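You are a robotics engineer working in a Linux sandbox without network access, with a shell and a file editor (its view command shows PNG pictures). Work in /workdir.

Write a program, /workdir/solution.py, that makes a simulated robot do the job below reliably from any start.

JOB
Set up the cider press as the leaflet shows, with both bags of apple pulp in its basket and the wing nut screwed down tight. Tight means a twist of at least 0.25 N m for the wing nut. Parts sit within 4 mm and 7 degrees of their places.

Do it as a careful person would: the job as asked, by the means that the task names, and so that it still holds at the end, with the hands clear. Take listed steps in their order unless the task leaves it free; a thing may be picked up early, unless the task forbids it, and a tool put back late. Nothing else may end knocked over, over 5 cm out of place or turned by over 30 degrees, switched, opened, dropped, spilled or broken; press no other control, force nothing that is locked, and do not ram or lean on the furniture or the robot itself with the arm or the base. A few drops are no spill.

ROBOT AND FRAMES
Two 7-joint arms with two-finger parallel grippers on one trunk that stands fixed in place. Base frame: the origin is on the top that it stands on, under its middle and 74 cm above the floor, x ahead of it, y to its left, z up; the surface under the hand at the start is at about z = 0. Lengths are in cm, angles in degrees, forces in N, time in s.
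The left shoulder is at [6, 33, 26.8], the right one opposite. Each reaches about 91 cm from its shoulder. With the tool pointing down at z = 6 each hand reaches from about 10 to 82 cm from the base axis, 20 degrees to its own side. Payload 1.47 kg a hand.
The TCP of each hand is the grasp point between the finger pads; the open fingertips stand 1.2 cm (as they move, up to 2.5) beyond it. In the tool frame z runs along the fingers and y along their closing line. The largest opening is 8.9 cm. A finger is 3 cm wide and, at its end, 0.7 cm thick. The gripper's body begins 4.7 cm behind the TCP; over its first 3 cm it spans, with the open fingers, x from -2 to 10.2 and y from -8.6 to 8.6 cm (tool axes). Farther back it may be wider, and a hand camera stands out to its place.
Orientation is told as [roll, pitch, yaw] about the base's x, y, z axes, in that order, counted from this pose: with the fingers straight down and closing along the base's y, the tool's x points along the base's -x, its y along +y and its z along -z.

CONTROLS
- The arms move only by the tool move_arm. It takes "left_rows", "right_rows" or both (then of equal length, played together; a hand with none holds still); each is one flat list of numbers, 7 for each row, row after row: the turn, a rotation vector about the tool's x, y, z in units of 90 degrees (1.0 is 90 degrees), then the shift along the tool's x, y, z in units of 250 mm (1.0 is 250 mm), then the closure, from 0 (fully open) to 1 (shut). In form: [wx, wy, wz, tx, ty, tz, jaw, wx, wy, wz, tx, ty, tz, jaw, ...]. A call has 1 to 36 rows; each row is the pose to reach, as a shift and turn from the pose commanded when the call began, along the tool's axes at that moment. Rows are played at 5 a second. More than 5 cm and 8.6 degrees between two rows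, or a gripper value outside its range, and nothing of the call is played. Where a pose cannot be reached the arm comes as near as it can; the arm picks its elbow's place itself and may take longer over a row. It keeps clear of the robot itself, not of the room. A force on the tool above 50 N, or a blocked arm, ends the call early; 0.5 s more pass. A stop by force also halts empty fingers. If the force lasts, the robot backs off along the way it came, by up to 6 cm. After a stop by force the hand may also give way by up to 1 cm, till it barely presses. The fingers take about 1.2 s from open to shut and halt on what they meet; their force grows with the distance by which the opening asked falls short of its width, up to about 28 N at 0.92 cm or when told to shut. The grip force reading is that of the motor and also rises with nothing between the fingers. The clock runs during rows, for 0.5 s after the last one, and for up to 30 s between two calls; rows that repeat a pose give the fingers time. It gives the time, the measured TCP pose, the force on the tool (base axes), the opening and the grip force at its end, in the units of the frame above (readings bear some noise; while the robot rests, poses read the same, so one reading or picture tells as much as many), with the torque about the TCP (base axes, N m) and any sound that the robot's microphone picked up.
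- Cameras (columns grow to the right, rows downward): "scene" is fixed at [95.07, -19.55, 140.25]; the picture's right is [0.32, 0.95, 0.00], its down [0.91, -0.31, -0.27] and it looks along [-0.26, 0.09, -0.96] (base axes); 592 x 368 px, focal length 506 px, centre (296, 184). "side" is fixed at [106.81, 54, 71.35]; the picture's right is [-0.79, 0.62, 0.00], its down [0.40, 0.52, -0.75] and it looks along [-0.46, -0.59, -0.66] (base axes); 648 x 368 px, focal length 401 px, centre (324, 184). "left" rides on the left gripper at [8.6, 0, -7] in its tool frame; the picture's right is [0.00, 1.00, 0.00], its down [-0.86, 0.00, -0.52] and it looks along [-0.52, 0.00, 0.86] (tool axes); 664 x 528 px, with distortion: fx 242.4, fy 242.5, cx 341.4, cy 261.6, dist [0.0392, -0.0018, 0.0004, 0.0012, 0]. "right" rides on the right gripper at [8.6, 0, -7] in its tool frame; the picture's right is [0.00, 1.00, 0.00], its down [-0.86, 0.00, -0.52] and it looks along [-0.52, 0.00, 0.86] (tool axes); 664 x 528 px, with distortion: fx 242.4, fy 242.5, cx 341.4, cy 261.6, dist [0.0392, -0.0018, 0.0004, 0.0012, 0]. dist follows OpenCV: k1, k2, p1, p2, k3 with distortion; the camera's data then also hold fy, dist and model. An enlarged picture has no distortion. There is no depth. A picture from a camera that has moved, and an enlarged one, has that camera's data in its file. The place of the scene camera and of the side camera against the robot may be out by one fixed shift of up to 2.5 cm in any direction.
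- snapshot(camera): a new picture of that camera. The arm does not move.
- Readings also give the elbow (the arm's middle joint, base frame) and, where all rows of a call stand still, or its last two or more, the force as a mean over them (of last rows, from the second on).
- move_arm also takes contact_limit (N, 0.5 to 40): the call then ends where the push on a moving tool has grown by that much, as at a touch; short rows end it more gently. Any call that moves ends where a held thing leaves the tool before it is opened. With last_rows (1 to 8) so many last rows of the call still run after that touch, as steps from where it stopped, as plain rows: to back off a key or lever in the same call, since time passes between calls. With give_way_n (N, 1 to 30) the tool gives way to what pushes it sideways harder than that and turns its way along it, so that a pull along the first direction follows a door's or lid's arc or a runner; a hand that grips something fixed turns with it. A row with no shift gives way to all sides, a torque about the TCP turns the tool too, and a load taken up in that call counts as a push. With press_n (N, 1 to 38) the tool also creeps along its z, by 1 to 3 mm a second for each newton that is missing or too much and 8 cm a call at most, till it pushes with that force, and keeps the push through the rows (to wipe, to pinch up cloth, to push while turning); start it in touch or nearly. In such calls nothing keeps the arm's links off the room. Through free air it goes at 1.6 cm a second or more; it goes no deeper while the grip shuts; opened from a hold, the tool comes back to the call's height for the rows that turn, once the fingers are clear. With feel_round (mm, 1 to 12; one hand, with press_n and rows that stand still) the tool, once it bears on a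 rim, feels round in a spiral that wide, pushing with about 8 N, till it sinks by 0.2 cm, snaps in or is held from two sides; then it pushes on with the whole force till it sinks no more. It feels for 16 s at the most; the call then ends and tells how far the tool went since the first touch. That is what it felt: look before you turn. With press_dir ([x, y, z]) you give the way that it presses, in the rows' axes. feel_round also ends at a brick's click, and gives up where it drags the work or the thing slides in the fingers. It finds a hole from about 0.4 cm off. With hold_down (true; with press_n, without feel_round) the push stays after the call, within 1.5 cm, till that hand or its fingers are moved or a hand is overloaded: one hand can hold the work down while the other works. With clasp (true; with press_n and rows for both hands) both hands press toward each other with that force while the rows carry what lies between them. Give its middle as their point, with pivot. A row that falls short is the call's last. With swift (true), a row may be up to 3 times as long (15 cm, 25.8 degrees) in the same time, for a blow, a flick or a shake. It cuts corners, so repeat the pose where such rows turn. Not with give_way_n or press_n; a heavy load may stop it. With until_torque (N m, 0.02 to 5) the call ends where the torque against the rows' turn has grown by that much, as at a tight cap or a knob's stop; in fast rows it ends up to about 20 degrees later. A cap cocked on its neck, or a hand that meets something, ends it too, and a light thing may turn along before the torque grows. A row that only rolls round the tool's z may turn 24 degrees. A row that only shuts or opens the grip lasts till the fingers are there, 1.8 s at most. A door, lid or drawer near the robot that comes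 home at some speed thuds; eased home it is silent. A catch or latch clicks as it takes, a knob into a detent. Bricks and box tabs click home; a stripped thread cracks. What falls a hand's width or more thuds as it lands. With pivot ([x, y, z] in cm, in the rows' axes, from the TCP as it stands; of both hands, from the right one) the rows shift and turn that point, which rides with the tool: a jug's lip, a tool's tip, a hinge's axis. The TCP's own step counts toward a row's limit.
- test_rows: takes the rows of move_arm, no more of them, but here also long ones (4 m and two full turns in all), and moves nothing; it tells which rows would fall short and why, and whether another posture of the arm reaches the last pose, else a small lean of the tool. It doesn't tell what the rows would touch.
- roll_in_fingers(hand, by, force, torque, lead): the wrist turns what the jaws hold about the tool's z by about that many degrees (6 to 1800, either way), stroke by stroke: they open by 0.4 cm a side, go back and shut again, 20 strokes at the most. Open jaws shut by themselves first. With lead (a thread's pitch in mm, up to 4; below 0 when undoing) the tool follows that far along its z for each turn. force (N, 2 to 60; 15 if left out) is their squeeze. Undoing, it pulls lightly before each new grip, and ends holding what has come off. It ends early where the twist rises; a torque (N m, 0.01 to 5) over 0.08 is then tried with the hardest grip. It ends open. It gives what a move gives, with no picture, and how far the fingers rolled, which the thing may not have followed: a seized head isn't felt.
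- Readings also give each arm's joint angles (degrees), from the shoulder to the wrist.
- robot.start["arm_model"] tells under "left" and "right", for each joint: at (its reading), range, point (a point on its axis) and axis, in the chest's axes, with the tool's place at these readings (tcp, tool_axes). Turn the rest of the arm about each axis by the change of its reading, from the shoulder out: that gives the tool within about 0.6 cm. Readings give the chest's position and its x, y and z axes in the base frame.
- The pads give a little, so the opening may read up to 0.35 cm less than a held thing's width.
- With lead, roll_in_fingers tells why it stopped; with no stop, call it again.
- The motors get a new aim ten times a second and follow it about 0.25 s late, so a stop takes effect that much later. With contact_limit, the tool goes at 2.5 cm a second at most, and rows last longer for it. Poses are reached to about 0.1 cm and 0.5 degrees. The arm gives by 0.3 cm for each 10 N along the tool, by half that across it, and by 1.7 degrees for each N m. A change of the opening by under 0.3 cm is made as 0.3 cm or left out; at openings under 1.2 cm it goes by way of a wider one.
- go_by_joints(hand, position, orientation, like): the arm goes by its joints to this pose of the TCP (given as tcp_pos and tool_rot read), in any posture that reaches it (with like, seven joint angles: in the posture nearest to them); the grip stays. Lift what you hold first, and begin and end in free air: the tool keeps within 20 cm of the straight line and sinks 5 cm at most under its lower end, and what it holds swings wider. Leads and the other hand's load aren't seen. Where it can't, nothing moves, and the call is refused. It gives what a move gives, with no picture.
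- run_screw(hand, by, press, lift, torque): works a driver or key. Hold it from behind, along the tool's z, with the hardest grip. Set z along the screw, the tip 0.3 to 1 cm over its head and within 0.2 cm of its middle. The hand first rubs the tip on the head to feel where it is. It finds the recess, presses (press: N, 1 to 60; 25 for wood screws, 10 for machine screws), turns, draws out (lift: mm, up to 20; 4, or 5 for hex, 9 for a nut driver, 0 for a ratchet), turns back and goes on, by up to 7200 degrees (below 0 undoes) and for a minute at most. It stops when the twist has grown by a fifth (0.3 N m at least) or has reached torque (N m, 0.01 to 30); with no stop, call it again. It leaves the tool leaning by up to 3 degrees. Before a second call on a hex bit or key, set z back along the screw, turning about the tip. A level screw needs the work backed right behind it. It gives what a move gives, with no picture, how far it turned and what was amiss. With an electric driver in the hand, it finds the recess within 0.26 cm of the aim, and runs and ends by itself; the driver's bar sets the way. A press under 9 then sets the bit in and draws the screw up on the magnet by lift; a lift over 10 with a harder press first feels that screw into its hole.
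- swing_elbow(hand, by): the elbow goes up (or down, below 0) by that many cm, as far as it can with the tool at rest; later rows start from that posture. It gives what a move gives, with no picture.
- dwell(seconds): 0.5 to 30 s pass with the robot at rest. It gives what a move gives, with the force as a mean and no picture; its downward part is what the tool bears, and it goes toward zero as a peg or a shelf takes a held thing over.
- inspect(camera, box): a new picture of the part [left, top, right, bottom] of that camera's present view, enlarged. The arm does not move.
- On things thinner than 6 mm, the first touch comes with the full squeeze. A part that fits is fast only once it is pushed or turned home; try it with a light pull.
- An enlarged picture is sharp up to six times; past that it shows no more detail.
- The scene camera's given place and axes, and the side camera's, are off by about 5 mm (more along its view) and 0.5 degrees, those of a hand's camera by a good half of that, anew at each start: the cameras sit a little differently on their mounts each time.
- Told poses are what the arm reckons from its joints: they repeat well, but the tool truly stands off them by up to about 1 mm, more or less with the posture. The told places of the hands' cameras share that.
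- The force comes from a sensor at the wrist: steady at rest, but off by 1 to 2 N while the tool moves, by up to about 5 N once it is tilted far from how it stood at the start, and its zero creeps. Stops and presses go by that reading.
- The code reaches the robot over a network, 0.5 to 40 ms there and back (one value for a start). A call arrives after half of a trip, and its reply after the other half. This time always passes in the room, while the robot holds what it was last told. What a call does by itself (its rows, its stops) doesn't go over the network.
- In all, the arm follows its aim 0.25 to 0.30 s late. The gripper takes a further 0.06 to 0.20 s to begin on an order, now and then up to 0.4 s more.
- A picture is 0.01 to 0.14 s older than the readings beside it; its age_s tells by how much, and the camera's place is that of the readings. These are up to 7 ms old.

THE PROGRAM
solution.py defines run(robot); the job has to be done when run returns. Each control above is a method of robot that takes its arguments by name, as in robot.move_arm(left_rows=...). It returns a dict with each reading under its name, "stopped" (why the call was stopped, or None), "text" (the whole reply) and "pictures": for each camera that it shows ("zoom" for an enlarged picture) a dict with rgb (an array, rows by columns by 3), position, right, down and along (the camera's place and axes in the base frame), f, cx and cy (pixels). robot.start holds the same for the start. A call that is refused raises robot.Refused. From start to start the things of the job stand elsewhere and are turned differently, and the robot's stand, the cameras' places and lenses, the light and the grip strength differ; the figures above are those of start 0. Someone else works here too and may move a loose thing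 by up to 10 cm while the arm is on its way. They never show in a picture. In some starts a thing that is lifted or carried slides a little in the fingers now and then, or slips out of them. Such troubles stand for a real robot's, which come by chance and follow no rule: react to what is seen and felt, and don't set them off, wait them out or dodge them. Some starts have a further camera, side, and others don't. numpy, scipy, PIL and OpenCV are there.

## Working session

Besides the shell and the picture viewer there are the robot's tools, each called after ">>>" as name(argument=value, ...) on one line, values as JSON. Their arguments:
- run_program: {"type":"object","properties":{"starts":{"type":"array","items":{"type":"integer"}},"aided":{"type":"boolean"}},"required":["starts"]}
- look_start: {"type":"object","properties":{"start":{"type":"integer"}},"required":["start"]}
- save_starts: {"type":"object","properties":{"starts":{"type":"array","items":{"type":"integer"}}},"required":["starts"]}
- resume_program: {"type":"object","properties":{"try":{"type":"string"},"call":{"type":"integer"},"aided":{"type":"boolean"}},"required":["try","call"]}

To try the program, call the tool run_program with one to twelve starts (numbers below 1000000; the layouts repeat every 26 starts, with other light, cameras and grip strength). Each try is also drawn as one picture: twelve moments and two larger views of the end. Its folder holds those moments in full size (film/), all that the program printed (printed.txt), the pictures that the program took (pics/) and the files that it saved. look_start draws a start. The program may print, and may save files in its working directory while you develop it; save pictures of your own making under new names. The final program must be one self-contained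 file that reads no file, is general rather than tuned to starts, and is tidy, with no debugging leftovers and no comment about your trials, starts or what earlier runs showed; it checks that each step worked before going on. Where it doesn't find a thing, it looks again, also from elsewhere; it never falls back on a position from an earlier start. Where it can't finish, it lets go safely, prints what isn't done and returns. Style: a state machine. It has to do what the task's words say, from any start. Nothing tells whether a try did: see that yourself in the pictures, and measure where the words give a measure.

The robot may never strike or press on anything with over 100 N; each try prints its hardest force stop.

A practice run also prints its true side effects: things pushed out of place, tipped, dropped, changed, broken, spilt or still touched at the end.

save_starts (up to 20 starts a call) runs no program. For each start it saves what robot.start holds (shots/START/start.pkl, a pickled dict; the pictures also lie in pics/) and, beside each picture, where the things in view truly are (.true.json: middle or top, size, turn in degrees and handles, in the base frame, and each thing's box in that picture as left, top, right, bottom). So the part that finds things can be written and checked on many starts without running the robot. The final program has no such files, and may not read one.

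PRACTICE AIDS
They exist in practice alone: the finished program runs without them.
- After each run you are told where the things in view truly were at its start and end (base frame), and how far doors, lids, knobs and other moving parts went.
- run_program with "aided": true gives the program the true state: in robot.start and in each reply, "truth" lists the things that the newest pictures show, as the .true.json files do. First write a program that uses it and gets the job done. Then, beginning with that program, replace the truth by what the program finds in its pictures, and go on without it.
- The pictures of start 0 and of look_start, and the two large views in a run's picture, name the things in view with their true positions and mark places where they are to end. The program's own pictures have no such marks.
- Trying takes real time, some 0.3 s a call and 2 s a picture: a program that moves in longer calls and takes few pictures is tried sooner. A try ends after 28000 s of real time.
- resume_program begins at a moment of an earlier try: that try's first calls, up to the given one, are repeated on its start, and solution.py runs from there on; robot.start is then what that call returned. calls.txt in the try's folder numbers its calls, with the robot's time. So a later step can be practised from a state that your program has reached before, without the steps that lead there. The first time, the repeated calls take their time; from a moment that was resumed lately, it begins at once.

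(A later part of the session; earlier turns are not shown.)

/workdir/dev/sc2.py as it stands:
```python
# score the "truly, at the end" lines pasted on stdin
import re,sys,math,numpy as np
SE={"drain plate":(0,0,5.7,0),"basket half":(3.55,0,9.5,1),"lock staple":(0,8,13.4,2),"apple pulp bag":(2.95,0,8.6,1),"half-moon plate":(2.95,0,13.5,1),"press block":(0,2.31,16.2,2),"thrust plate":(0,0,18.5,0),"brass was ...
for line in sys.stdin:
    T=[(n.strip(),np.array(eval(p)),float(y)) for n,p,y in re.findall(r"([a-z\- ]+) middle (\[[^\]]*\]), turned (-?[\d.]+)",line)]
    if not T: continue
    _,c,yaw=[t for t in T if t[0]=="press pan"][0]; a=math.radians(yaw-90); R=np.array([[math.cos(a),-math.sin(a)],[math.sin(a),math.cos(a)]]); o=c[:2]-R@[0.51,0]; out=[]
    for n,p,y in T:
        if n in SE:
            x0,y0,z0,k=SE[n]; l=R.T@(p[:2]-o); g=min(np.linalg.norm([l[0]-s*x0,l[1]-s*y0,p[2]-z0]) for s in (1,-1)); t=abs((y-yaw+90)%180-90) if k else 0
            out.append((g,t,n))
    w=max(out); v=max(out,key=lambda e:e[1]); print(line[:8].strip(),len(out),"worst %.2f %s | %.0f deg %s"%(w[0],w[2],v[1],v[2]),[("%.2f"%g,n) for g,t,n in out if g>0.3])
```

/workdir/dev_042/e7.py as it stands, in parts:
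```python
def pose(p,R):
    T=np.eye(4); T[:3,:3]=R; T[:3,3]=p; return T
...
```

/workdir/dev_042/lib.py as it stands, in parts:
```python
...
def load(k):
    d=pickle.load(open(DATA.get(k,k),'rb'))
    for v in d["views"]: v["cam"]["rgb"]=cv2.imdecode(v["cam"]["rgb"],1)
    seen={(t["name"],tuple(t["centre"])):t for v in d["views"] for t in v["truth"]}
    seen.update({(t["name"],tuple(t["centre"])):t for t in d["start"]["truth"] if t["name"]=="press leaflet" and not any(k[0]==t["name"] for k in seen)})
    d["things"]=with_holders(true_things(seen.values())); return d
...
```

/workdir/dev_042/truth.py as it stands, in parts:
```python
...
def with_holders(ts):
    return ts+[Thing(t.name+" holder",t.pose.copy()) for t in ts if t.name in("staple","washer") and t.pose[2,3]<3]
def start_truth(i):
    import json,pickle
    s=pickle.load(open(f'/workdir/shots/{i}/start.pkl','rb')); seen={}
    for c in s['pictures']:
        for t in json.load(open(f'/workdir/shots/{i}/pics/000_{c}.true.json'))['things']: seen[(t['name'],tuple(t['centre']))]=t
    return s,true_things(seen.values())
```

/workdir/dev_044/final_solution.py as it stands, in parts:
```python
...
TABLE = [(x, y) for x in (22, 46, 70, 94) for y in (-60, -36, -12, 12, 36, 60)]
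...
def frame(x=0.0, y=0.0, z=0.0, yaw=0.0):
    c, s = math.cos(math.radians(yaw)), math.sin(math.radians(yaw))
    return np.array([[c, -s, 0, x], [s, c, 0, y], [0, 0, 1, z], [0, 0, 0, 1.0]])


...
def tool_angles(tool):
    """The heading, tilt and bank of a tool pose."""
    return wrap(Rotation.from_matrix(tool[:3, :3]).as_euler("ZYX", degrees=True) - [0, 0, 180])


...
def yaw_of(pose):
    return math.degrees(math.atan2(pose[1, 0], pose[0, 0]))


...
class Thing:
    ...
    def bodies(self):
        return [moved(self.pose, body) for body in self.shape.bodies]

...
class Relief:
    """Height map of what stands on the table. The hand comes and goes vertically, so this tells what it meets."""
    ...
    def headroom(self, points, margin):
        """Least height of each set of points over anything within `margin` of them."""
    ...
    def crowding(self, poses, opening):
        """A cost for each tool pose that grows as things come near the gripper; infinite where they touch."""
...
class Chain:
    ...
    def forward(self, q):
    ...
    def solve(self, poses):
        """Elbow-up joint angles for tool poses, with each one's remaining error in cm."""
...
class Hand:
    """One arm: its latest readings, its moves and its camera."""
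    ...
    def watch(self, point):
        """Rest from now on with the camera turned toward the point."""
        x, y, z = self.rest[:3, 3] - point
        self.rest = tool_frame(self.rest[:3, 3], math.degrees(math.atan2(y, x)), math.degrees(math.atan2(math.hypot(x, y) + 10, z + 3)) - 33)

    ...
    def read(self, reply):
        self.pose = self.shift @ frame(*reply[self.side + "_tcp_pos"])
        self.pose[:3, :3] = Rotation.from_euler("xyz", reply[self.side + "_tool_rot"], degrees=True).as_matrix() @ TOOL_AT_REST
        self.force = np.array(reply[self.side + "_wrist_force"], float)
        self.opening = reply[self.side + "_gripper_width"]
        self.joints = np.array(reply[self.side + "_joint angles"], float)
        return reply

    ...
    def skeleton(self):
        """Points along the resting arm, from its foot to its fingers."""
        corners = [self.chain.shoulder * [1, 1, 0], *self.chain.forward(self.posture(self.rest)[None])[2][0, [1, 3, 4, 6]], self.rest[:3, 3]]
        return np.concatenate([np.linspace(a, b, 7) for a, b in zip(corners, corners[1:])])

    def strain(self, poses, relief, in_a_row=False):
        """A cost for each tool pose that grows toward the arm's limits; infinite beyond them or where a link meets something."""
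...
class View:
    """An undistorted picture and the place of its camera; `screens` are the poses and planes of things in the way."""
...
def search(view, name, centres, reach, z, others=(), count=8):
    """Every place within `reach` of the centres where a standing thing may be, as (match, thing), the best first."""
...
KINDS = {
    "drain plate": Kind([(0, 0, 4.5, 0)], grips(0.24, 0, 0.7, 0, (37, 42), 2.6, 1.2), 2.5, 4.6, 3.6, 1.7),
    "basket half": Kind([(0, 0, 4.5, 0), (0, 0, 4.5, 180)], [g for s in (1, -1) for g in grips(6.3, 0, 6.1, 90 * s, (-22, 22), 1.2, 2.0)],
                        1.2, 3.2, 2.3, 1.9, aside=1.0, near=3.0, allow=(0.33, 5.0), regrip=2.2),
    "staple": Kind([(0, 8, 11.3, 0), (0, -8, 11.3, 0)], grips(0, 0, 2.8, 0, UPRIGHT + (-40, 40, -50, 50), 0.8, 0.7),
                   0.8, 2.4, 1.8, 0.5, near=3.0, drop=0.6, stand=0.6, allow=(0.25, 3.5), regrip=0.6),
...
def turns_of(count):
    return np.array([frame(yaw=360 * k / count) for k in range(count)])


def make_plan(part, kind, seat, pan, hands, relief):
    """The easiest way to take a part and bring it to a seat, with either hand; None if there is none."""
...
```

```bash
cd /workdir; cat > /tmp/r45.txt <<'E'
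19: press pan middle [48.1, 18.2, 11.1], turned 44.0 degrees; drain plate middle [47.7, 18.4, 5.7], turned 70.0 degrees; basket half middle [45.1, 21.1, 9.5], turned 45.0 degrees; lock staple middle [53.3, 24.3, 13.4], turned 46.0 degrees; apple pulp bag middle [45.7, 20.7, 8.6], turned 43.0 degrees; half-moon plate middle [49.8, 16.3, 13.5], turned -136.0 degrees; press block middle [49.5, 20.2, 16.2], turned 44.0 degrees; basket half middle [50.2, 16.1, 9.5], turned -135.0 degrees; lock staple middle [42.0, 13.0, 13.4], turned 46.0 degrees; apple pulp bag middle [49.7, 16.3, 8.6], turned -136.0 degrees; half-moon plate middle [45.6, 20.4, 13.5], turned 44.0 degrees; press block middle [46.1, 17.0, 16.2], turned 44.0 degrees; thrust plate middle [47.8, 18.6, 18.5], turned 29.0 degrees; brass washer middle [47.7, 18.5, 19.7], turned 44.0 degrees; wing nut middle [47.7, 18.6, 21.5], turned -50.0 degrees
20: press pan middle [47.1, 8.1, 11.1], turned 90.0 degrees; drain plate middle [46.5, 8.2, 5.7], turned 60.0 degrees; basket half middle [42.9, 8.0, 9.5], turned 90.0 degrees; lock staple middle [46.5, 16.0, 13.4], turned 90.0 degrees; apple pulp bag middle [49.5, 8.1, 8.6], turned -93.0 degrees; half-moon plate middle [43.6, 8.1, 13.5], turned 90.0 degrees; press block middle [46.7, 5.7, 16.2], turned 90.0 degrees; basket half middle [50.0, 8.1, 9.5], turned -89.0 degrees; lock staple middle [46.5, 0.0, 13.4], turned 90.0 degrees; apple pulp bag middle [43.6, 8.1, 8.6], turned 89.0 degrees; half-moon plate middle [49.5, 8.1, 13.5], turned -89.0 degrees; press block middle [46.6, 10.5, 16.2], turned 90.0 degrees; thrust plate middle [46.6, 8.1, 18.5], turned 90.0 degrees; brass washer middle [46.5, 8.0, 19.7], turned 91.0 degrees; wing nut middle [46.6, 8.1, 21.5], turned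 3.0 degrees
21: press pan middle [53.8, 7.9, 11.1], turned 89.0 degrees; drain plate middle [53.3, 7.9, 5.7], turned 104.0 degrees; basket half middle [49.7, 8.0, 9.5], turned 88.0 degrees; lock staple middle [53.0, -0.1, 13.4], turned 88.0 degrees; apple pulp bag middle [50.3, 8.0, 8.6], turned 90.0 degrees; half-moon plate middle [56.3, 8.0, 13.5], turned -91.0 degrees; press block middle [53.3, 5.6, 16.2], turned 88.0 degrees; basket half middle [56.8, 7.7, 9.5], turned -91.0 degrees; lock staple middle [53.4, 15.8, 13.4], turned 89.0 degrees; apple pulp bag middle [56.2, 7.9, 8.6], turned -93.0 degrees; half-moon plate middle [50.3, 8.0, 13.5], turned 90.0 degrees; press block middle [53.4, 10.3, 16.2], turned -91.0 degrees; thrust plate middle [53.4, 7.9, 18.5], turned 90.0 degrees; brass washer middle [53.3, 7.9, 19.7], turned 88.0 degrees; wing nut middle [53.3, 7.9, 21.5], turned -5.0 degrees
22: press pan middle [49.0, 2.2, 11.1], turned 89.0 degrees; drain plate middle [48.5, 2.3, 5.7], turned 93.0 degrees; basket half middle [45.0, 2.3, 9.5], turned 88.0 degrees; lock staple middle [48.3, -5.8, 13.4], turned 88.0 degrees; apple pulp bag middle [51.6, 2.1, 8.6], turned -91.0 degrees; half-moon plate middle [45.7, 2.3, 13.5], turned 89.0 degrees; press block middle [48.6, 4.6, 16.2], turned 88.0 degrees; basket half middle [52.0, 2.0, 9.5], turned -92.0 degrees; lock staple middle [48.8, 10.1, 13.4], turned 88.0 degrees; apple pulp bag middle [45.4, 2.5, 8.6], turned 89.0 degrees; half-moon plate middle [51.5, 2.2, 13.5], turned -91.0 degrees; press block middle [48.5, -0.2, 16.2], turned 88.0 degrees; thrust plate middle [48.7, 2.2, 18.5], turned 89.0 degrees; brass washer middle [48.6, 2.1, 19.7], turned 89.0 degrees; wing nut middle [48.6, 2.2, 21.5], turned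 -2.0 degrees
23: press pan middle [48.0, -3.6, 11.1], turned 89.0 degrees; drain plate middle [47.6, -3.4, 5.7], turned 95.0 degrees; basket half middle [50.9, -3.7, 9.5], turned -92.0 degrees; lock staple middle [47.3, -11.6, 13.4], turned 90.0 degrees; apple pulp bag middle [50.5, -3.5, 8.6], turned -90.0 degrees; half-moon plate middle [44.7, -3.5, 13.5], turned 89.0 degrees; press block middle [47.6, -1.2, 16.2], turned 88.0 degrees; basket half middle [44.0, -3.5, 9.5], turned 88.0 degrees; lock staple middle [47.8, 4.4, 13.4], turned 89.0 degrees; apple pulp bag middle [44.6, -3.6, 8.6], turned 87.0 degrees; half-moon plate middle [50.6, -3.7, 13.5], turned -92.0 degrees; press block middle [47.5, -5.9, 16.2], turned 88.0 degrees; thrust plate middle [47.6, -3.6, 18.5], turned 89.0 degrees; brass washer middle [47.6, -3.6, 19.7], turned 88.0 degrees; wing nut middle [47.6, -3.6, 21.5], turned -6.0 degrees
25: press pan middle [55.7, -2.6, 11.1], turned 85.0 degrees; drain plate middle [55.3, -2.7, 5.7], turned 153.0 degrees; basket half middle [51.7, -2.2, 9.5], turned 85.0 degrees; lock staple middle [54.6, -10.5, 13.4], turned 86.0 degrees; apple pulp bag middle [58.2, -2.9, 8.6], turned -96.0 degrees; half-moon plate middle [52.3, -2.4, 13.5], turned 86.0 degrees; press block middle [55.5, -0.2, 16.2], turned 85.0 degrees; basket half middle [58.8, -2.8, 9.5], turned -95.0 degrees; lock staple middle [55.9, 5.5, 13.4], turned 87.0 degrees; apple pulp bag middle [52.4, -2.3, 8.6], turned 86.0 degrees; half-moon plate middle [58.3, -2.8, 13.5], turned -94.0 degrees; press block middle [55.1, -4.9, 16.2], turned 85.0 degrees; thrust plate middle [55.4, -2.6, 18.5], turned 85.0 degrees; brass washer middle [55.3, -2.6, 19.7], turned 86.0 degrees; wing nut middle [55.2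, -2.5, 21.5], turned -7.0 degrees
200: press pan middle [54.3, 7.0, 11.1], turned 86.0 degrees; drain plate middle [53.9, 7.0, 5.7], turned 81.0 degrees; basket half middle [57.4, 6.8, 9.5], turned -93.0 degrees; lock staple middle [53.5, -0.9, 13.4], turned 88.0 degrees; apple pulp bag middle [50.9, 7.2, 8.6], turned 87.0 degrees; half-moon plate middle [50.8, 7.1, 13.5], turned 87.0 degrees; press block middle [53.9, 9.4, 16.2], turned 86.0 degrees; basket half middle [50.4, 7.2, 9.5], turned 87.0 degrees; lock staple middle [54.3, 14.9, 13.4], turned 87.0 degrees; apple pulp bag middle [56.6, 6.9, 8.6], turned -92.0 degrees; half-moon plate middle [56.7, 6.8, 13.5], turned -94.0 degrees; press block middle [53.7, 4.6, 16.2], turned 85.0 degrees; thrust plate middle [53.8, 6.9, 18.5], turned 86.0 degrees; brass washer middle [53.8, 7.0, 19.7], turned 86.0 degrees; wing nut middle [53.8, 7.0, 21.5], turned -5.0 degrees
301: press pan middle [52.5, -3.0, 11.1], turned 90.0 degrees; drain plate middle [52.0, -2.9, 5.7], turned 129.0 degrees; basket half middle [48.6, -3.0, 9.5], turned 90.0 degrees; lock staple middle [52.1, -11.0, 13.4], turned 91.0 degrees; apple pulp bag middle [48.9, -3.0, 8.6], turned 89.0 degrees; half-moon plate middle [49.1, -3.0, 13.5], turned 90.0 degrees; press block middle [52.0, -0.6, 16.2], turned 90.0 degrees; basket half middle [55.6, -3.0, 9.5], turned -90.0 degrees; lock staple middle [52.0, 5.0, 13.4], turned 90.0 degrees; apple pulp bag middle [54.7, -3.0, 8.6], turned -90.0 degrees; half-moon plate middle [55.0, -3.1, 13.5], turned -90.0 degrees; press block middle [52.0, -5.4, 16.2], turned 90.0 degrees; thrust plate middle [52.0, -3.1, 18.5], turned 90.0 degrees; brass washer middle [52.0, -3.0, 19.7], turned 87.0 degrees; wing nut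 middle [52.0, -3.0, 21.5], turned -2.0 degrees
402: press pan middle [48.6, 7.9, 11.1], turned 87.0 degrees; drain plate middle [48.1, 7.8, 5.7], turned 127.0 degrees; basket half middle [44.6, 8.1, 9.5], turned 87.0 degrees; lock staple middle [47.6, 0.0, 13.4], turned 87.0 degrees; apple pulp bag middle [45.0, 8.0, 8.6], turned 88.0 degrees; half-moon plate middle [45.1, 8.1, 13.5], turned 87.0 degrees; press block middle [48.3, 10.3, 16.2], turned 87.0 degrees; basket half middle [51.6, 7.7, 9.5], turned -93.0 degrees; lock staple middle [48.6, 15.9, 13.4], turned 87.0 degrees; apple pulp bag middle [51.0, 7.8, 8.6], turned -93.0 degrees; half-moon plate middle [51.2, 7.7, 13.5], turned -93.0 degrees; press block middle [48.0, 5.6, 16.2], turned 87.0 degrees; thrust plate middle [48.1, 7.9, 18.5], turned 88.0 degrees; brass washer middle [48.1, 7.9, 19.7], turned 102.0 degrees; wing nut middle [48.1, 7.9, 21.5], turned -8.0 degrees
E
python dev/sc2.py < /tmp/r45.txt; for s in 19 20 21 22 23 25 200 301 402; do echo $s $(grep -c roll_in runs/045_start$s/calls.txt); done; grep roll_in runs/045_start19/calls.txt; tail -25 runs/045_start24/calls.txt; cat dev/t_plan.py
```

```text
19: pres 14 worst 0.30 half-moon plate | 2 deg lock staple [('0.30', 'half-moon plate')]
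20: pres 14 worst 0.17 basket half | 3 deg apple pulp bag []
21: pres 14 worst 0.15 half-moon plate | 2 deg apple pulp bag []
22: pres 14 worst 0.28 apple pulp bag | 1 deg basket half []
23: pres 14 worst 0.22 drain plate | 2 deg apple pulp bag []
25: pres 14 worst 0.21 thrust plate | 2 deg lock staple []
200: pre 14 worst 0.27 lock staple | 2 deg lock staple []
301: pre 14 worst 0.24 apple pulp bag | 1 deg lock staple []
402: pre 14 worst 0.18 half-moon plate | 1 deg apple pulp bag []
19 3
20 3
21 3
22 3
23 3
25 3
200 3
301 3
402 3
546 877.6 s roll_in_fingers
547 942.7 s roll_in_fingers
548 978.9 s roll_in_fingers
166 265.2 s move_arm
167 266.0 s move_arm
168 266.7 s move_arm
169 269.8 s move_arm
170 269.8 s inspect
171 271.3 s move_arm
172 272.8 s move_arm
173 277.9 s move_arm
174 277.9 s inspect
175 278.0 s inspect
176 278.1 s inspect
177 279.4 s move_arm
178 280.1 s move_arm
179 280.8 s move_arm
180 281.6 s move_arm
181 285.3 s move_arm
182 286.6 s move_arm
183 288.1 s move_arm
184 289.3 s move_arm
185 290.2 s move_arm
186 293.7 s move_arm
187 295.4 s move_arm
188 297.8 s move_arm
189 297.8 s inspect
190 304.2 s move_arm
exec(open('/workdir/dev/lib.py').read())
import types
for i in map(int,sys.argv[1:]):
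    s,ts=start_truth(i); ts=with_holders(ts); robot=types.SimpleNamespace(start=s); hands=[Hand(robot,"left"),Hand(robot,"right")]
    pan=[t for t in ts if t.name=="pan"][0]; t0=time.time(); line=[]
    if not any(t.name=="leaflet" for t in ts): ts.append(Thing("leaflet",pan.pose@frame(-32,0)))
    R=Relief([b for t in ts for b in t.bodies()])
    for h in hands: h.watch(pan.pose[:3,3]+[0,0,18]); pass
    hands[0].neighbour=hands[1].skeleton(); hands[1].neighbour=hands[0].skeleton()
    for name,kind in KINDS.items():
        for _ in kind.seats:
            seats=[x for x in kind.seats if not any(t.name==name and t.plan==x for t in ts)]
            plans=[make_plan(part,kind,seat,pan,hands,Relief([b for t in ts if t is not part for b in t.bodies()])) for part in ts if part.name==name and part.plan is None for seat in seats]
            plan=best_plan([p for p in plans if p])
            if plan is None:
                line.append("!!"+name); part=[t for t in ts if t.name==name and t.plan is None]
                if part: part[0].pose=pan.pose@frame(*seats[0]); part[0].plan=seats[0]
                continue
            h=plan.hand; R=Relief([b for t in ts for b in t.bodies()]); take=raised(plan.part.pose@plan.grip,7); ok=h.flight(h.rest,take,R,gripper_skin(kind.spread)) is not None
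            line.append("%s %s%.1f%s"%(name[:3],h.side[0],plan.cost,"" if ok else "(NOFLY)")); plan.part.pose=pan.pose@plan.place; plan.part.plan=plan.seat
    print(i,"%.0fs"%(time.time()-t0)," | ".join(line))
```

View /workdir/runs/045_start24/film.png

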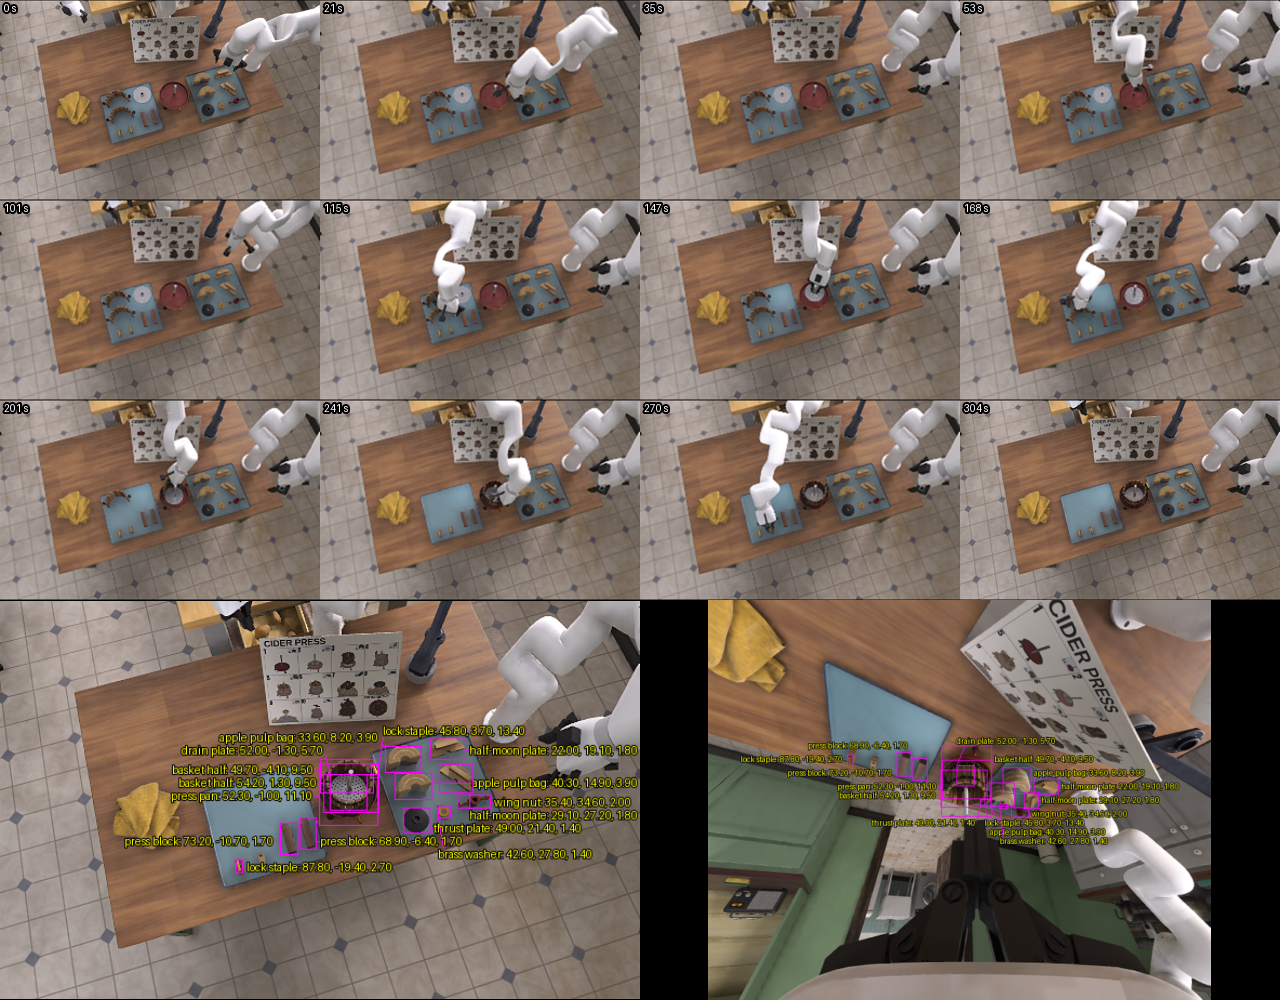

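>>> save_starts(starts=[19,24])

```text
shots/19: start.pkl, pics/000_scene.true.json, pics/000_right.true.json, pics/000_left.true.json, pics/000_side.true.json
shots/24: start.pkl, pics/000_scene.true.json, pics/000_right.true.json, pics/000_left.true.json, pics/000_side.true.json
```

```bash
cd /workdir && cat dev/lib.py | head -70; python - <<'E'
import json,glob
for s in (24,):
  seen={}
  for f in sorted(glob.glob(f'/workdir/shots/{s}/pics/*.true.json')):
    d=json.load(open(f))
    for t in (d if isinstance(d,list) else d.get('things',d)):
        if 'leaflet' in t['name'] or 'staple' in t['name']: print(f[-22:],t)
E
```

```text
import sys,pickle,time,glob,os
sys.path.insert(0,'/workdir')
for _f in ("p1","p2","p3","p4","p5","truth"): exec(compile(open(f'/workdir/dev/{_f}.py').read(),_f,'exec'))
from montage import montage
np.set_printoptions(suppress=True,precision=2,linewidth=200)
DATA={int(p.split("start")[1].split("/")[0]):p for p in glob.glob('/workdir/runs/02[67]_*/views.pkl')}
def load(k):
    d=pickle.load(open(DATA.get(k,k),'rb'))
    for v in d["views"]: v["cam"]["rgb"]=cv2.imdecode(v["cam"]["rgb"],1)
    seen={(t["name"],tuple(t["centre"])):t for v in d["views"] for t in v["truth"]}
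    seen.update({(t["name"],tuple(t["centre"])):t for t in d["start"]["truth"] if t["name"]=="press leaflet" and not any(k[0]==t["name"] for k in seen)})
    d["things"]=with_holders(true_things(seen.values())); return d
def hand_view(v,err=np.eye(4)):
    return View(v["cam"],np.eye(4),err,[(v["tool"],planes_of(gripper_bodies(v["opening"])[:-2]))])
def draw(view,things,others=(),up=1,im=None,col=None):
    if im is None: im=cv2.resize(view.rgb.astype(np.uint8),None,fx=up,fy=up,interpolation=cv2.INTER_CUBIC)
    for t in things:
        p,d,w=view.edges(t,[o for o in [*things,*others] if o is not t])
        if len(p):
            for u in (view.project(moved(t.pose,p))+0.5)*up-0.5: cv2.circle(im,(int(u[0]*16),int(u[1]*16)),14,col or (0,255,0),-1,cv2.LINE_AA,4)
    return im
def crop(im,view,thing,up=1,pad=0.8,size=590):
    uv=(view.project(moved(thing.pose,thing.shape.corners))+.5)*up; lo,hi=uv.min(0),uv.max(0); c=(lo+hi)/2; r=(hi-lo).max()/2+pad*view.scale(thing.pose[:3,3])*up
    s=size/(2*r); return cv2.warpAffine(im,np.array([[s,0,size/2-s*c[0]],[0,s,size/2-s*c[1]]]),(size,size),flags=cv2.INTER_LINEAR)
def section(views,poses,rs,zs,angles=np.arange(0,360,6)):
    acc=np.zeros((len(zs),len(rs)))
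    for V,P in zip(views,poses):
        g=np.sqrt(cv2.Sobel(V.tones,-1,1,0)**2+cv2.Sobel(V.tones,-1,0,1)**2).sum(2)[...,None]/8; g=g/(g+.05)
        R,Z,A=np.meshgrid(rs,zs,np.radians(angles)); pts=np.stack([R*np.cos(A),R*np.sin(A),Z],-1)
        acc+=sample(g,V.project(moved(P,pts.reshape(-1,3)).reshape(len(zs),-1,3))).reshape(len(zs),len(rs),-1).mean(2)
    return acc/len(views)
def show(acc,rs,zs,s):
    a=(acc-acc.min())/(acc.max()-acc.min()); im=cv2.applyColorMap((a*255).astype(np.uint8),cv2.COLORMAP_TURBO)[::-1,:,::-1]; im=cv2.resize(im,None,fx=s,fy=s,interpolation=cv2.INTER_CUBIC)
    for r in np.arange(math.ceil(rs[0]*2)/2,rs[-1],.5): x=int(((r-rs[0])/(rs[1]-rs[0])+.5)*s); cv2.line(im,(x,0),(x,9999),(255,255,255),1); cv2.putText(im,"%.1f"%r,(x+2,im.shape[0]-4),0,.5,(255,255,255))
    for z in np.arange(math.ceil(zs[0]*2)/2,zs[-1],.5): y=im.shape[0]-int(((z-zs[0])/(zs[1]-zs[0])+.5)*s); cv2.line(im,(0,y),(9999,y),(255,255,255),1); cv2.putText(im,"%.1f"%z,(2,y-2),0,.5,(255,255,255))
    return im
RES=pickle.load(open('dev/cal.pkl','rb'))
def plane(views,poses,o,ex,ey,us,vs,edge=True):
    acc=0;n=0
    U,W=np.meshgrid(us,vs); pts=np.array(o)+U[...,None]*np.array(ex)+W[...,None]*np.array(ey)
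    for V,P in zip(views,poses):
        if not hasattr(V,'g'): g=np.sqrt(cv2.Sobel(V.tones,-1,1,0)**2+cv2.Sobel(V.tones,-1,0,1)**2).sum(2)[...,None]/8; V.g=g/(g+.05)
        acc=acc+sample(V.g if edge else V.rgb,V.project(moved(P,pts.reshape(-1,3))).reshape(len(vs),-1,2))
    return acc/len(views)
def pre_views(keys=None):
  for k in keys or sorted(DATA):
    d=load(k); x,p=RES[k]
    for v in d["views"]:
        if not v["tag"].endswith("pre"): continue
        n=v["tag"][:-4]; V=hand_view(v,nudge(x[:6] if v["side"]=="left" else x[6:12]))
        t=min([t for t in d["things"] if t.name==n],key=lambda t:np.linalg.norm(V.project(moved(t.pose,t.shape.corners)).mean(0)-V.size/2))
        yield k,n,V,Thing(n,t.pose.copy()),[o for o in d["things"] if o is not t and np.linalg.norm(o.pose[:2,3]-t.pose[:2,3])<15],v
def scene_of(d):
    return View(stitch([v["cam"] for v in d["views"] if v["tag"]=="mosaic"],d["start"]["pictures"]["scene"],3))
def logs(run,tag=None,name=None):
    L=pickle.load(open(glob.glob(f'/workdir/runs/{run}*/log.pkl')[0],'rb')); out=[]
    for e in L:
        if (tag is None or e["tag"] in tag) and (name is None or e["name"].startswith(name)):
            Vs=[]
            for v in e["views"]:
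                v["cam"]["rgb"]=cv2.imdecode(v["cam"]["rgb"],1); V=View(v["cam"],screens=v["screens"]); V.pose=v["pose"]; Vs.append(V)
            e["views"]=Vs; e["view"]=Vs[0]
            e["thing"]=Thing(e["name"],e["after"]); e["others"]=[Thing(*o) for o in e["others"]]
            n=e["name"].replace(" with holder","").replace(" rim",""); e["trues"]=true_things(e["truth"]); c=[t for t in e["trues"] if t.name==n]
            e["true"]=min(c,key=lambda t:np.linalg.norm(t.corners().mean(0)-e["thing"].corners().mean(0))) if c else None
            out.append(e)
    return out
def rel(a,b,sym=1):
    d=inverse(a)@b; return np.r_[d[:3,3],0 if sym==ANY_TURN else wrap(yaw_of(d)*sym)/sym,lean_of(d)]
ics/000_left.true.json {'name': 'lock staple', 'centre': [87.8, -19.4, 2.7], 'size': [0.8, 3.6, 4.2], 'yaw': 135.0, 'tilt': 0, 'foot_top_z': [0.6, 4.8]}
ics/000_left.true.json {'name': 'lock staple', 'centre': [82.9, -14.4, 2.7], 'size': [0.8, 3.6, 4.2], 'yaw': 135.0, 'tilt': 0, 'foot_top_z': [0.6, 4.8]}
cs/000_right.true.json {'name': 'lock staple', 'centre': [87.8, -19.4, 2.7], 'size': [0.8, 3.6, 4.2], 'yaw': 135.0, 'tilt': 0, 'foot_top_z': [0.6, 4.8], 'box': [561, 378, 572, 391]}
cs/000_right.true.json {'name': 'lock staple', 'centre': [82.9, -14.4, 2.7], 'size': [0.8, 3.6, 4.2], 'yaw': 135.0, 'tilt': 0, 'foot_top_z': [0.6, 4.8], 'box': [600, 371, 609, 378]}
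cs/000_scene.true.json {'name': 'lock staple', 'centre': [87.8, -19.4, 2.7], 'size': [0.8, 3.6, 4.2], 'yaw': 135.0, 'tilt': 0, 'foot_top_z': [0.6, 4.8], 'box': [218, 239, 224, 251]}
cs/000_scene.true.json {'name': 'lock staple', 'centre': [82.9, -14.4, 2.7], 'size': [0.8, 3.6, 4.2], 'yaw': 135.0, 'tilt': 0, 'foot_top_z': [0.6, 4.8], 'box': [239, 233, 245, 244]}
ics/000_side.true.json {'name': 'lock staple', 'centre': [87.8, -19.4, 2.7], 'size': [0.8, 3.6, 4.2], 'yaw': 135.0, 'tilt': 0, 'foot_top_z': [0.6, 4.8], 'box': [382, 307, 398, 317]}
ics/000_side.true.json {'name': 'lock staple', 'centre': [82.9, -14.4, 2.7], 'size': [0.8, 3.6, 4.2], 'yaw': 135.0, 'tilt': 0, 'foot_top_z': [0.6, 4.8], 'box': [391, 283, 406, 293]}
```

```bash
cd /workdir && sed -n 70,90p dev/lib.py; cat > dev/t_far.py <<'E'
exec(open('/workdir/dev/lib.py').read())
import types
i=int(sys.argv[1])
s,ts=start_truth(i); ts=with_holders(ts); robot=types.SimpleNamespace(start=s); hands=[Hand(robot,"left"),Hand(robot,"right")]
pan=[t for t in ts if t.name=="pan"][0]
print([t.name for t in ts])
if not any(t.name=="leaflet" for t in ts):
    m,l=search(View(s["pictures"]["scene"]),"leaflet",TABLE[2:4]+TABLE[8:10],14,0)[0]; print("leaflet",m,l.pose[:3,3],yaw_of(l.pose)); ts.append(l)
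l=[t for t in ts if t.name=="leaflet"][0]; print(l.pose[:3,3],yaw_of(l.pose))
for h in hands: h.watch(pan.pose[:3,3]+[0,0,18])
hands[0].neighbour=hands[1].skeleton(); hands[1].neighbour=hands[0].skeleton()
for t,seat in zip([t for t in ts if t.name=="basket half"],KINDS["basket half"].seats): t.pose=pan.pose@frame(*seat)
part=max([t for t in ts if t.name=="staple"],key=lambda t:t.pose[0,3]); h=hands[1]
R=Relief([b for t in ts if t is not part for b in t.bodies()])
def why(h,P):
    q,e=h.chain.solve(P[None]); pts=h.chain.forward(q)[2]
    links=[pts[:,[a]]+np.linspace(f,1,12)[:,None]*(pts[:,[b]]-pts[:,[a]]) for a,b,f in ((1,3,.45),(3,4,0),(4,6,0))]
    return "err %.1f q %s head %s strain %.1f"%(e[0],q[0].round(0),[round(float(R.headroom(k,4.0)[0]),1) for k in links],h.strain(P[None],R)[0])
if __name__=="__main__":
  print("shoulder",h.chain.shoulder,"ranges",h.chain.range.T)
  for cost,g in KINDS["staple"].grips:
    for turn in turns_of(2):
        P=part.pose@turn@g
        print(tool_angles(P).round(0),"crowd",R.crowding(P[None],2.4)[0],why(h,P))
  for seat in KINDS["staple"].seats:
    p=make_plan(part,KINDS["staple"],seat,pan,hands,R); print(seat,p and p.cost)
E
python dev/t_far.py 24
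```

```text
['pan', 'drain plate', 'basket half', 'staple', 'bag', 'half-moon plate', 'block', 'basket half', 'staple', 'bag', 'half-moon plate', 'block', 'thrust plate', 'washer', 'wing nut', 'staple holder', 'staple holder', 'washer holder']
leaflet 0.6929675648938648 [ 21.57 -21.8    0.  ] 31.582362921960925
[ 21.57 -21.8    0.  ] 31.582362921960925
shoulder [  6.01 -32.99  26.8 ] ranges [[-175. -116. -175.   -3. -175.  -95. -175.]
 [ 175.  118.  175.  181.  175.  178.  175.]]
[45.  0.  0.] crowd 0.0 err 7.3 q [  9.  86.   0.  22.   0.  76. -36.] head [-2.0, 10.1, 9.6] strain inf
[-135.    0.   -0.] crowd 0.0 err 7.3 q [  9.  86.   0.  22.   0.  76. 144.] head [-2.0, 10.1, 9.6] strain inf
[ 45. -10.   0.] crowd 0.0 err 4.6 q [  8.  93.   0.  22.   6.  72. -38.] head [-4.7, 6.8, 2.1] strain inf
[-135.  -10.   -0.] crowd 0.0 err 9.9 q [ 11.  80.   0.  22.  -5.  75. 146.] head [0.3, 13.3, 17.8] strain inf
[45. 10.  0.] crowd 0.0 err 9.9 q [ 11.  80.   0.  22.  -5.  75. -34.] head [0.3, 13.3, 17.8] strain inf
[-135.   10.   -0.] crowd 0.0 err 4.5 q [  8.  93.   0.  22.   6.  72. 142.] head [-4.7, 6.7, 2.0] strain inf
[ 45. -20.   0.] crowd 0.0 err 5.9 q [  6.  79.   0.  26.  14.  56. -44.] head [0.7, 14.2, 20.2] strain inf
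[-135.  -20.   -0.] crowd 0.0 err 12.6 q [ 13.  78.   0.  22. -10.  77. 147.] head [0.9, 19.0, 20.6] strain inf
[45. 20.  0.] crowd 0.0 err 12.6 q [ 13.  78.   0.  22. -10.  77. -33.] head [0.9, 19.0, 20.6] strain inf
[-135.   20.   -0.] crowd 0.0 err 5.9 q [  6.  79.   0.  26.  14.  56. 136.] head [0.7, 14.2, 20.2] strain inf
[ 45. -30.   0.] crowd 0.0 err 0.5 q [  5.  82.   0.  22.  23.  53. -50.] head [-0.3, 12.5, 19.2] strain inf
[-135.  -30.   -0.] crowd 0.0 err 14.8 q [ 14.  78.   0.  22. -15.  80. 148.] head [0.9, 18.9, 20.2] strain inf
[45. 30.  0.] crowd 0.0 err 14.8 q [ 14.  78.   0.  22. -15.  80. -32.] head [0.9, 18.9, 20.2] strain inf
[-135.   30.   -0.] crowd 0.0 err 0.5 q [  5.  82.   0.  22.  23.  53. 130.] head [-0.3, 12.5, 19.2] strain inf
[ 45. -40.   0.] crowd 0.0 err 0.0 q [  5.  70.   0.  46.  42.  39. -68.] head [2.6, 18.5, 17.7] strain inf
[-135.  -40.   -0.] crowd 0.0 err 16.9 q [ 16.  78.   0.  22. -20.  83. 147.] head [0.8, 18.8, 17.5] strain inf
[45. 40.  0.] crowd 0.0 err 16.9 q [ 16.  78.   0.  22. -20.  83. -33.] head [0.8, 18.8, 17.5] strain inf
[-135.   40.   -0.] crowd 0.0 err 0.0 q [  5.  70.   0.  46.  42.  39. 112.] head [2.6, 18.5, 17.7] strain inf
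[ 45. -50.   0.] crowd 0.0 err 0.0 q [  4.  67.   0.  55.  64.  34. -89.] head [3.4, 20.1, 15.8] strain inf
[-135.  -50.   -0.] crowd 0.0 err 18.4 q [ 18.  81.   0.  22. -26.  88. 145.] head [-0.0, 17.3, 13.1] strain inf
[45. 50.  0.] crowd 0.0 err 18.4 q [ 18.  81.   0.  22. -26.  88. -35.] head [-0.0, 17.3, 13.1] strain inf
[-135.   50.    0.] crowd 0.0 err 0.0 q [ 4. 67.  0. 55. 64. 34. 91.] head [3.4, 20.1, 15.8] strain inf
(0, 8, 11.3, 0) None
(0, -8, 11.3, 0) None
```

```bash
cd /workdir && sed -n 100,150p runs/044_start167/dbg.txt | cut -c1-190; cat dev/dbg.py; python dev/t_far.py 11 | grep -v "strain inf"; grep -n "def start_truth" -A8 dev/*.py | head -20
```

```text
[284 s, call 179, cpu 72] grasp
    sight   staple with hol m 0.91 | moved  0.07  0.03 -0.00 y  0.1 t 0.0 | err  0.01  0.13 -0.00 y -0.4 tilt 0/0
      width 0.79
      weight staple 0.5
[293 s, call 186, cpu 73] carry
    press   pan             m 0.62 | moved -0.05 -0.08  0.00 y  0.0 t 0.0 | err -0.02  0.04  0.00 y  0.3 tilt 0/0
    half    basket half     m 0.74 | moved -0.02 -0.01  0.00 y -0.2 t 0.0 | err  0.18  0.01 -0.00 y  0.0 tilt 0/0 | TRUE -0.17 -0.07  0.00 y  0.0 tilt 0
    half    basket half     m 0.69 | moved -0.01 -0.02  0.00 y -0.5 t 0.0 | err  0.04  0.03 -0.00 y -0.2 tilt 0/0 | TRUE -0.07  0.00  0.00 y  0.0 tilt 0
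      line up [ 0.07  0.06 -0.05]
    load    staple          m 0.71 | moved  0.03  0.01  0.06 y -0.1 t 0.1 | err -0.05 -0.02  0.06 y  0.2 tilt 0/0
[299 s, call 191, cpu 73] place
      lower 0.7 [0. 0.] False left 0.62 [ 0.1 -0.1 -0.7]
[306 s, call 194, cpu 73] press_home
      thumb 3.0 0.06 [0.2 0.2 0.3]
[314 s, call 199, cpu 73] verify
    press   pan             m 0.69 | moved  0.00 -0.03  0.00 y -0.1 t 0.0 | err -0.02  0.01  0.00 y  0.2 tilt 0/0
    half    basket half     m 0.67 | moved -0.01 -0.02  0.00 y -0.2 t 0.0 | err  0.18  0.04 -0.00 y -0.0 tilt 0/0 | TRUE -0.17 -0.07  0.00 y  0.0 tilt 0
    half    basket half     m 0.65 | moved -0.02  0.03  0.00 y -0.8 t 0.0 | err  0.03 -0.02 -0.00 y  0.3 tilt 0/0 | TRUE -0.07  0.06  0.00 y -1.0 tilt 0
      spindle 0.96 [-0.    0.03]
    verify  staple          m 0.82 | moved  0.04  0.04  0.00 y -0.1 t 0.0 | err -0.08  0.01 -0.00 y  0.1 tilt 0/0 | TRUE  0.09  0.06  0.00 y  0.0 tilt 0
[316 s, call 201, cpu 73] choose
   PLAN staple right cost 12.2 at [ 83.78 -24.45   0.6 ] take [ 37.5 -40.    0. ] put [ 45.18 -40.     0.  ] (0, -8, 11.3, 0) w 0.8 side 1.0
[316 s, call 201, cpu 74] approach
    sight   staple with hol m 0.96 | moved  0.01  0.04  0.01 y  0.1 t 0.0 | err -0.04  0.01  0.01 y -0.4 tilt 0/0
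[320 s, call 203, cpu 74] grasp
      SETBACK grasp the fingers met something above the staple
[327 s, call 208, cpu 74] recover
    sight   staple with hol m 0.93 | moved  0.07 -0.02  0.00 y -0.0 t 0.0 | err  0.03 -0.01  0.02 y -0.5 tilt 0/0
    press   pan             m 0.65 | moved  0.00  0.05  0.00 y -0.1 t 0.0 | err -0.00  0.09  0.00 y  0.1 tilt 0/0
    half    basket half     m 0.65 | moved -0.05  0.05  0.00 y -0.6 t 0.0 | err  0.12  0.03 -0.00 y -0.5 tilt 0/0 | TRUE -0.17 -0.07  0.00 y  0.0 tilt 0
    half    basket half     m 0.67 | moved -0.02 -0.01  0.00 y -0.6 t 0.0 | err  0.05  0.02 -0.00 y  0.4 tilt 0/0 | TRUE -0.07  0.06  0.00 y -1.0 tilt 0
[342 s, call 215, cpu 75] verify
    press   pan             m 0.70 | moved -0.06 -0.04  0.00 y  0.0 t 0.0 | err -0.06  0.05  0.00 y  0.1 tilt 0/0
    half    basket half     m 0.67 | moved -0.02 -0.00  0.00 y -0.2 t 0.0 | err  0.22  0.02 -0.00 y -0.1 tilt 0/0 | TRUE -0.17 -0.07  0.00 y  0.0 tilt 0
    half    basket half     m 0.67 | moved -0.01  0.00  0.00 y -0.6 t 0.0 | err -0.01 -0.01 -0.00 y  0.5 tilt 0/0 | TRUE -0.07  0.06  0.00 y -1.0 tilt 0
      spindle 0.96 [0.01 0.02]
    verify  staple          m 0.83 | moved -0.01  0.04  0.00 y  0.0 t 0.0 | err -0.15  0.04 -0.00 y  0.1 tilt 0/0 | TRUE  0.09  0.06  0.00 y  0.0 tilt 0
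[344 s, call 217, cpu 75] choose
   PLAN staple right cost 12.3 at [ 83.83 -24.39   0.62] take [ 37.53 -40.     0.  ] put [ 45.09 -40.     0.  ] (0, -8, 11.3, 0) w 0.8 side 1.0
[344 s, call 217, cpu 76] approach
    sight   staple with hol m 0.96 | moved -0.03  0.06  0.00 y  0.1 t 0.0 | err  0.00  0.05  0.02 y -0.4 tilt 0/0
[349 s, call 220, cpu 76] grasp
    sight   staple with hol m 0.96 | moved -0.07 -0.06 -0.00 y -0.0 t 0.0 | err -0.07 -0.00  0.02 y -0.4 tilt 0/0
      width 0.79
      weight staple 0.2
[358 s, call 226, cpu 76] carry
    press   pan             m 0.70 | moved  0.00 -0.03  0.00 y -0.1 t 0.0 | err -0.05  0.03  0.00 y -0.0 tilt 0/0
    half    basket half     m 0.70 | moved -0.05 -0.01  0.00 y  0.1 t 0.0 | err  0.17  0.03 -0.00 y  0.1 tilt 0/0 | TRUE -0.17 -0.07  0.00 y  0.0 tilt 0
    half    basket half     m 0.74 | moved -0.04 -0.02  0.00 y -0.4 t 0.0 | err -0.02 -0.05 -0.00 y  0.6 tilt 0/0 | TRUE -0.07  0.06  0.00 y -1.0 tilt 0
      line up [ 0.06  0.07 -0.02]
    load    staple          m 0.66 | moved -0.06  0.00  0.15 y  0.0 t 0.1 | err  0.01  0.08  0.20 y  0.2 tilt 1/0


# ---- dev only: logging against the practice aid
import pickle, time
np.set_printoptions(suppress=True, precision=2, linewidth=200)
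DBG = dict(truth=[], log=[], time=0, job=None, calls=0, out=open("dbg.txt", "w"))
def out(*a): print(*a, file=DBG["out"], flush=True)
class Spy:
    def __init__(self, robot): self._r = robot; self.start = robot.start; self.Refused = robot.Refused
    def __getattr__(self, name):
        f = getattr(self._r, name)
        def call(**k):
            r = f(**k); DBG["time"] = r.get("time_s", DBG["time"]); DBG["calls"] += 1
            if name == "inspect":
                if DBG.get("last") != "inspect": DBG["truth"] = []
                DBG["truth"] = list({(t["name"], tuple(t["centre"])): t for t in DBG["truth"] + r.get("truth", [])}.values())
            DBG["last"] = name
            if r.get("stopped") and ("contact_limit" not in k or "left the tool" in r["stopped"]) and name != "roll_in_fingers": out("      !", name, r["stopped"][:90])
            for key in r:
                if "sound" in key and r[key]: out("      sound", r[key])
            return r
        return call
def say(*a): out("     ", *a)
def trace(job, state):
    DBG["job"] = job
    out("[%.0f s, call %d, cpu %.0f] %s" % (DBG["time"], DBG["calls"], time.process_time(), state.__name__))
def show_plan(job):
    p = job.plan; take = p.part.pose @ p.grip
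    out("   PLAN", p.part.name, p.hand.side, "cost %.1f" % p.cost, "at", p.part.pose[:3, 3], "take", tool_angles(take), "put", tool_angles((job.pan.pose if p.seat else np.eye(4)) @ p.place @ p.grip), p.seat or (p.place[:3, 3], lean_of(p.place)), "w", p.kind.width, "side", np.sign(p.grip[1, 3]))
def rel(a, b, sym):
    d = inverse(a) @ b
    return "%5.2f %5.2f %5.2f y%5.1f t%4.1f" % (*d[:3, 3], 0 if sym == ANY_TURN else wrap(yaw_of(d) * sym) / sym, lean_of(d))
def true_of(name, pose):
    c = [t for t in true_things(DBG["truth"]) if t.name == name]
    return min(c, key=lambda t: np.linalg.norm(t.corners().mean(0) - Thing(name, pose).corners().mean(0))) if c else None
def true_off(name, place):
    job = DBG["job"]; t, pan = true_of(name, place), true_of("pan", job.pan.pose)
    return "" if not (t and pan) else "TRUE " + rel(pan.pose @ inverse(job.pan.pose) @ place, t.pose, t.shape.symmetry)[:-6] + " tilt %d" % t.tilt
def peek(tag, hand):
    job = DBG["job"]
    if job.plan.part.name == "bag":
        DBG["last"] = None; hand.look(job.pan.corners(), 1.0); out("    %-7s bag" % tag, true_off("bag", job.pan.pose @ job.plan.place), "side", np.sign(job.plan.grip[1, 3]))
def sabotage(job): pass
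def final(job):
    hand = job.plan.hand; job.fly(hand, hand.viewpoint(job.pan.pose[:3, 3], job.relief())); nut = job.seated[-1]; job.seated.remove(nut)
    note("final", job.both_views(hand, nut), nut, 0, job.things()); job.seated.append(nut)
def note(tag, views, thing, match, others=(), before=None):
    name = thing.name.replace(" with holder", "").replace(" rim", ""); sym = ANY_TURN if name == "washer" else thing.shape.symmetry
    line = "    %-7s %-15s m %.2f" % (tag, thing.name[:15], match)
    if before is not None: line += " | moved " + rel(before, thing.pose, sym)
    t = true_of(name, thing.pose)
    if t:
        line += " | err " + rel(t.pose, thing.pose, sym)[:-6] + " tilt %d/%.0f" % (t.tilt, lean_of(thing.pose))
        if tag in ("verify", "half"): line += " | " + true_off(name, before)
    out(line)
    if tag != "half":
        DBG["log"].append(dict(tag=tag, time=DBG["time"], name=thing.name, after=thing.pose, before=before, match=match, others=[(o.name, o.pose) for o in others], truth=DBG["truth"],
            views=[dict(cam={**v.picture, "rgb": cv2.imencode(".jpg", v.picture["rgb"], [1, 95])[1]}, pose=v.pose, screens=v.screens) for v in views]))
_init = View.__init__
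def _keep(self, picture, *a): _init(self, picture, *a); self.picture = picture
View.__init__ = _keep
_run = run
def run(robot):
    try: _run(Spy(robot))
    finally: pickle.dump(DBG["log"], open("log.pkl", "wb"))
['pan', 'drain plate', 'basket half', 'staple', 'bag', 'half-moon plate', 'block', 'basket half', 'staple', 'bag', 'half-moon plate', 'block', 'thrust plate', 'washer', 'wing nut', 'staple holder', 'staple holder', 'washer holder']
leaflet 0.5476962663631323 [ 20.7  -22.82   0.  ] 41.51923633432883
[ 20.7  -22.82   0.  ] 41.51923633432883
shoulder [  6.   -32.99  26.8 ] ranges [[-175. -116. -175.   -3. -175.  -95. -175.]
 [ 175.  118.  175.  181.  175.  178.  175.]]
[ 38. -30.   0.] crowd 0.0 err 0.0 q [  3.  58.   0.  64.  30.  35. -56.] head [5.3, 18.9, 19.3] strain 5.4
[-142.   30.    0.] crowd 0.0 err 0.0 q [  3.  58.   0.  64.  30.  35. 124.] head [5.3, 18.9, 19.3] strain 5.4
[ 38. -40.   0.] crowd 0.0 err 0.0 q [  3.  56.   0.  72.  53.  28. -77.] head [5.9, 17.0, 17.7] strain 4.2
[-142.   40.    0.] crowd 0.0 err 0.0 q [  3.  56.   0.  72.  53.  28. 103.] head [5.9, 17.0, 17.7] strain 4.2
[ 38. -50.   0.] crowd 0.0 err 0.0 q [   3.   55.    0.   75.   79.   27. -102.] head [6.1, 17.4, 15.8] strain 3.9
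[-142.   50.    0.] crowd 0.0 err 0.0 q [ 3. 55.  0. 75. 79. 27. 78.] head [6.1, 17.4, 15.8] strain 3.9
(0, 8, 11.3, 0) 12.63320270496907
(0, -8, 11.3, 0) 12.331232671350815
dev/truth.py:17:def start_truth(i):
dev/truth.py-18-    import json,pickle
dev/truth.py-19-    s=pickle.load(open(f'/workdir/shots/{i}/start.pkl','rb')); seen={}
dev/truth.py-20-    for c in s['pictures']:
dev/truth.py-21-        for t in json.load(open(f'/workdir/shots/{i}/pics/000_{c}.true.json'))['things']: seen[(t['name'],tuple(t['centre']))]=t
dev/truth.py-22-    return s,true_things(seen.values())
```

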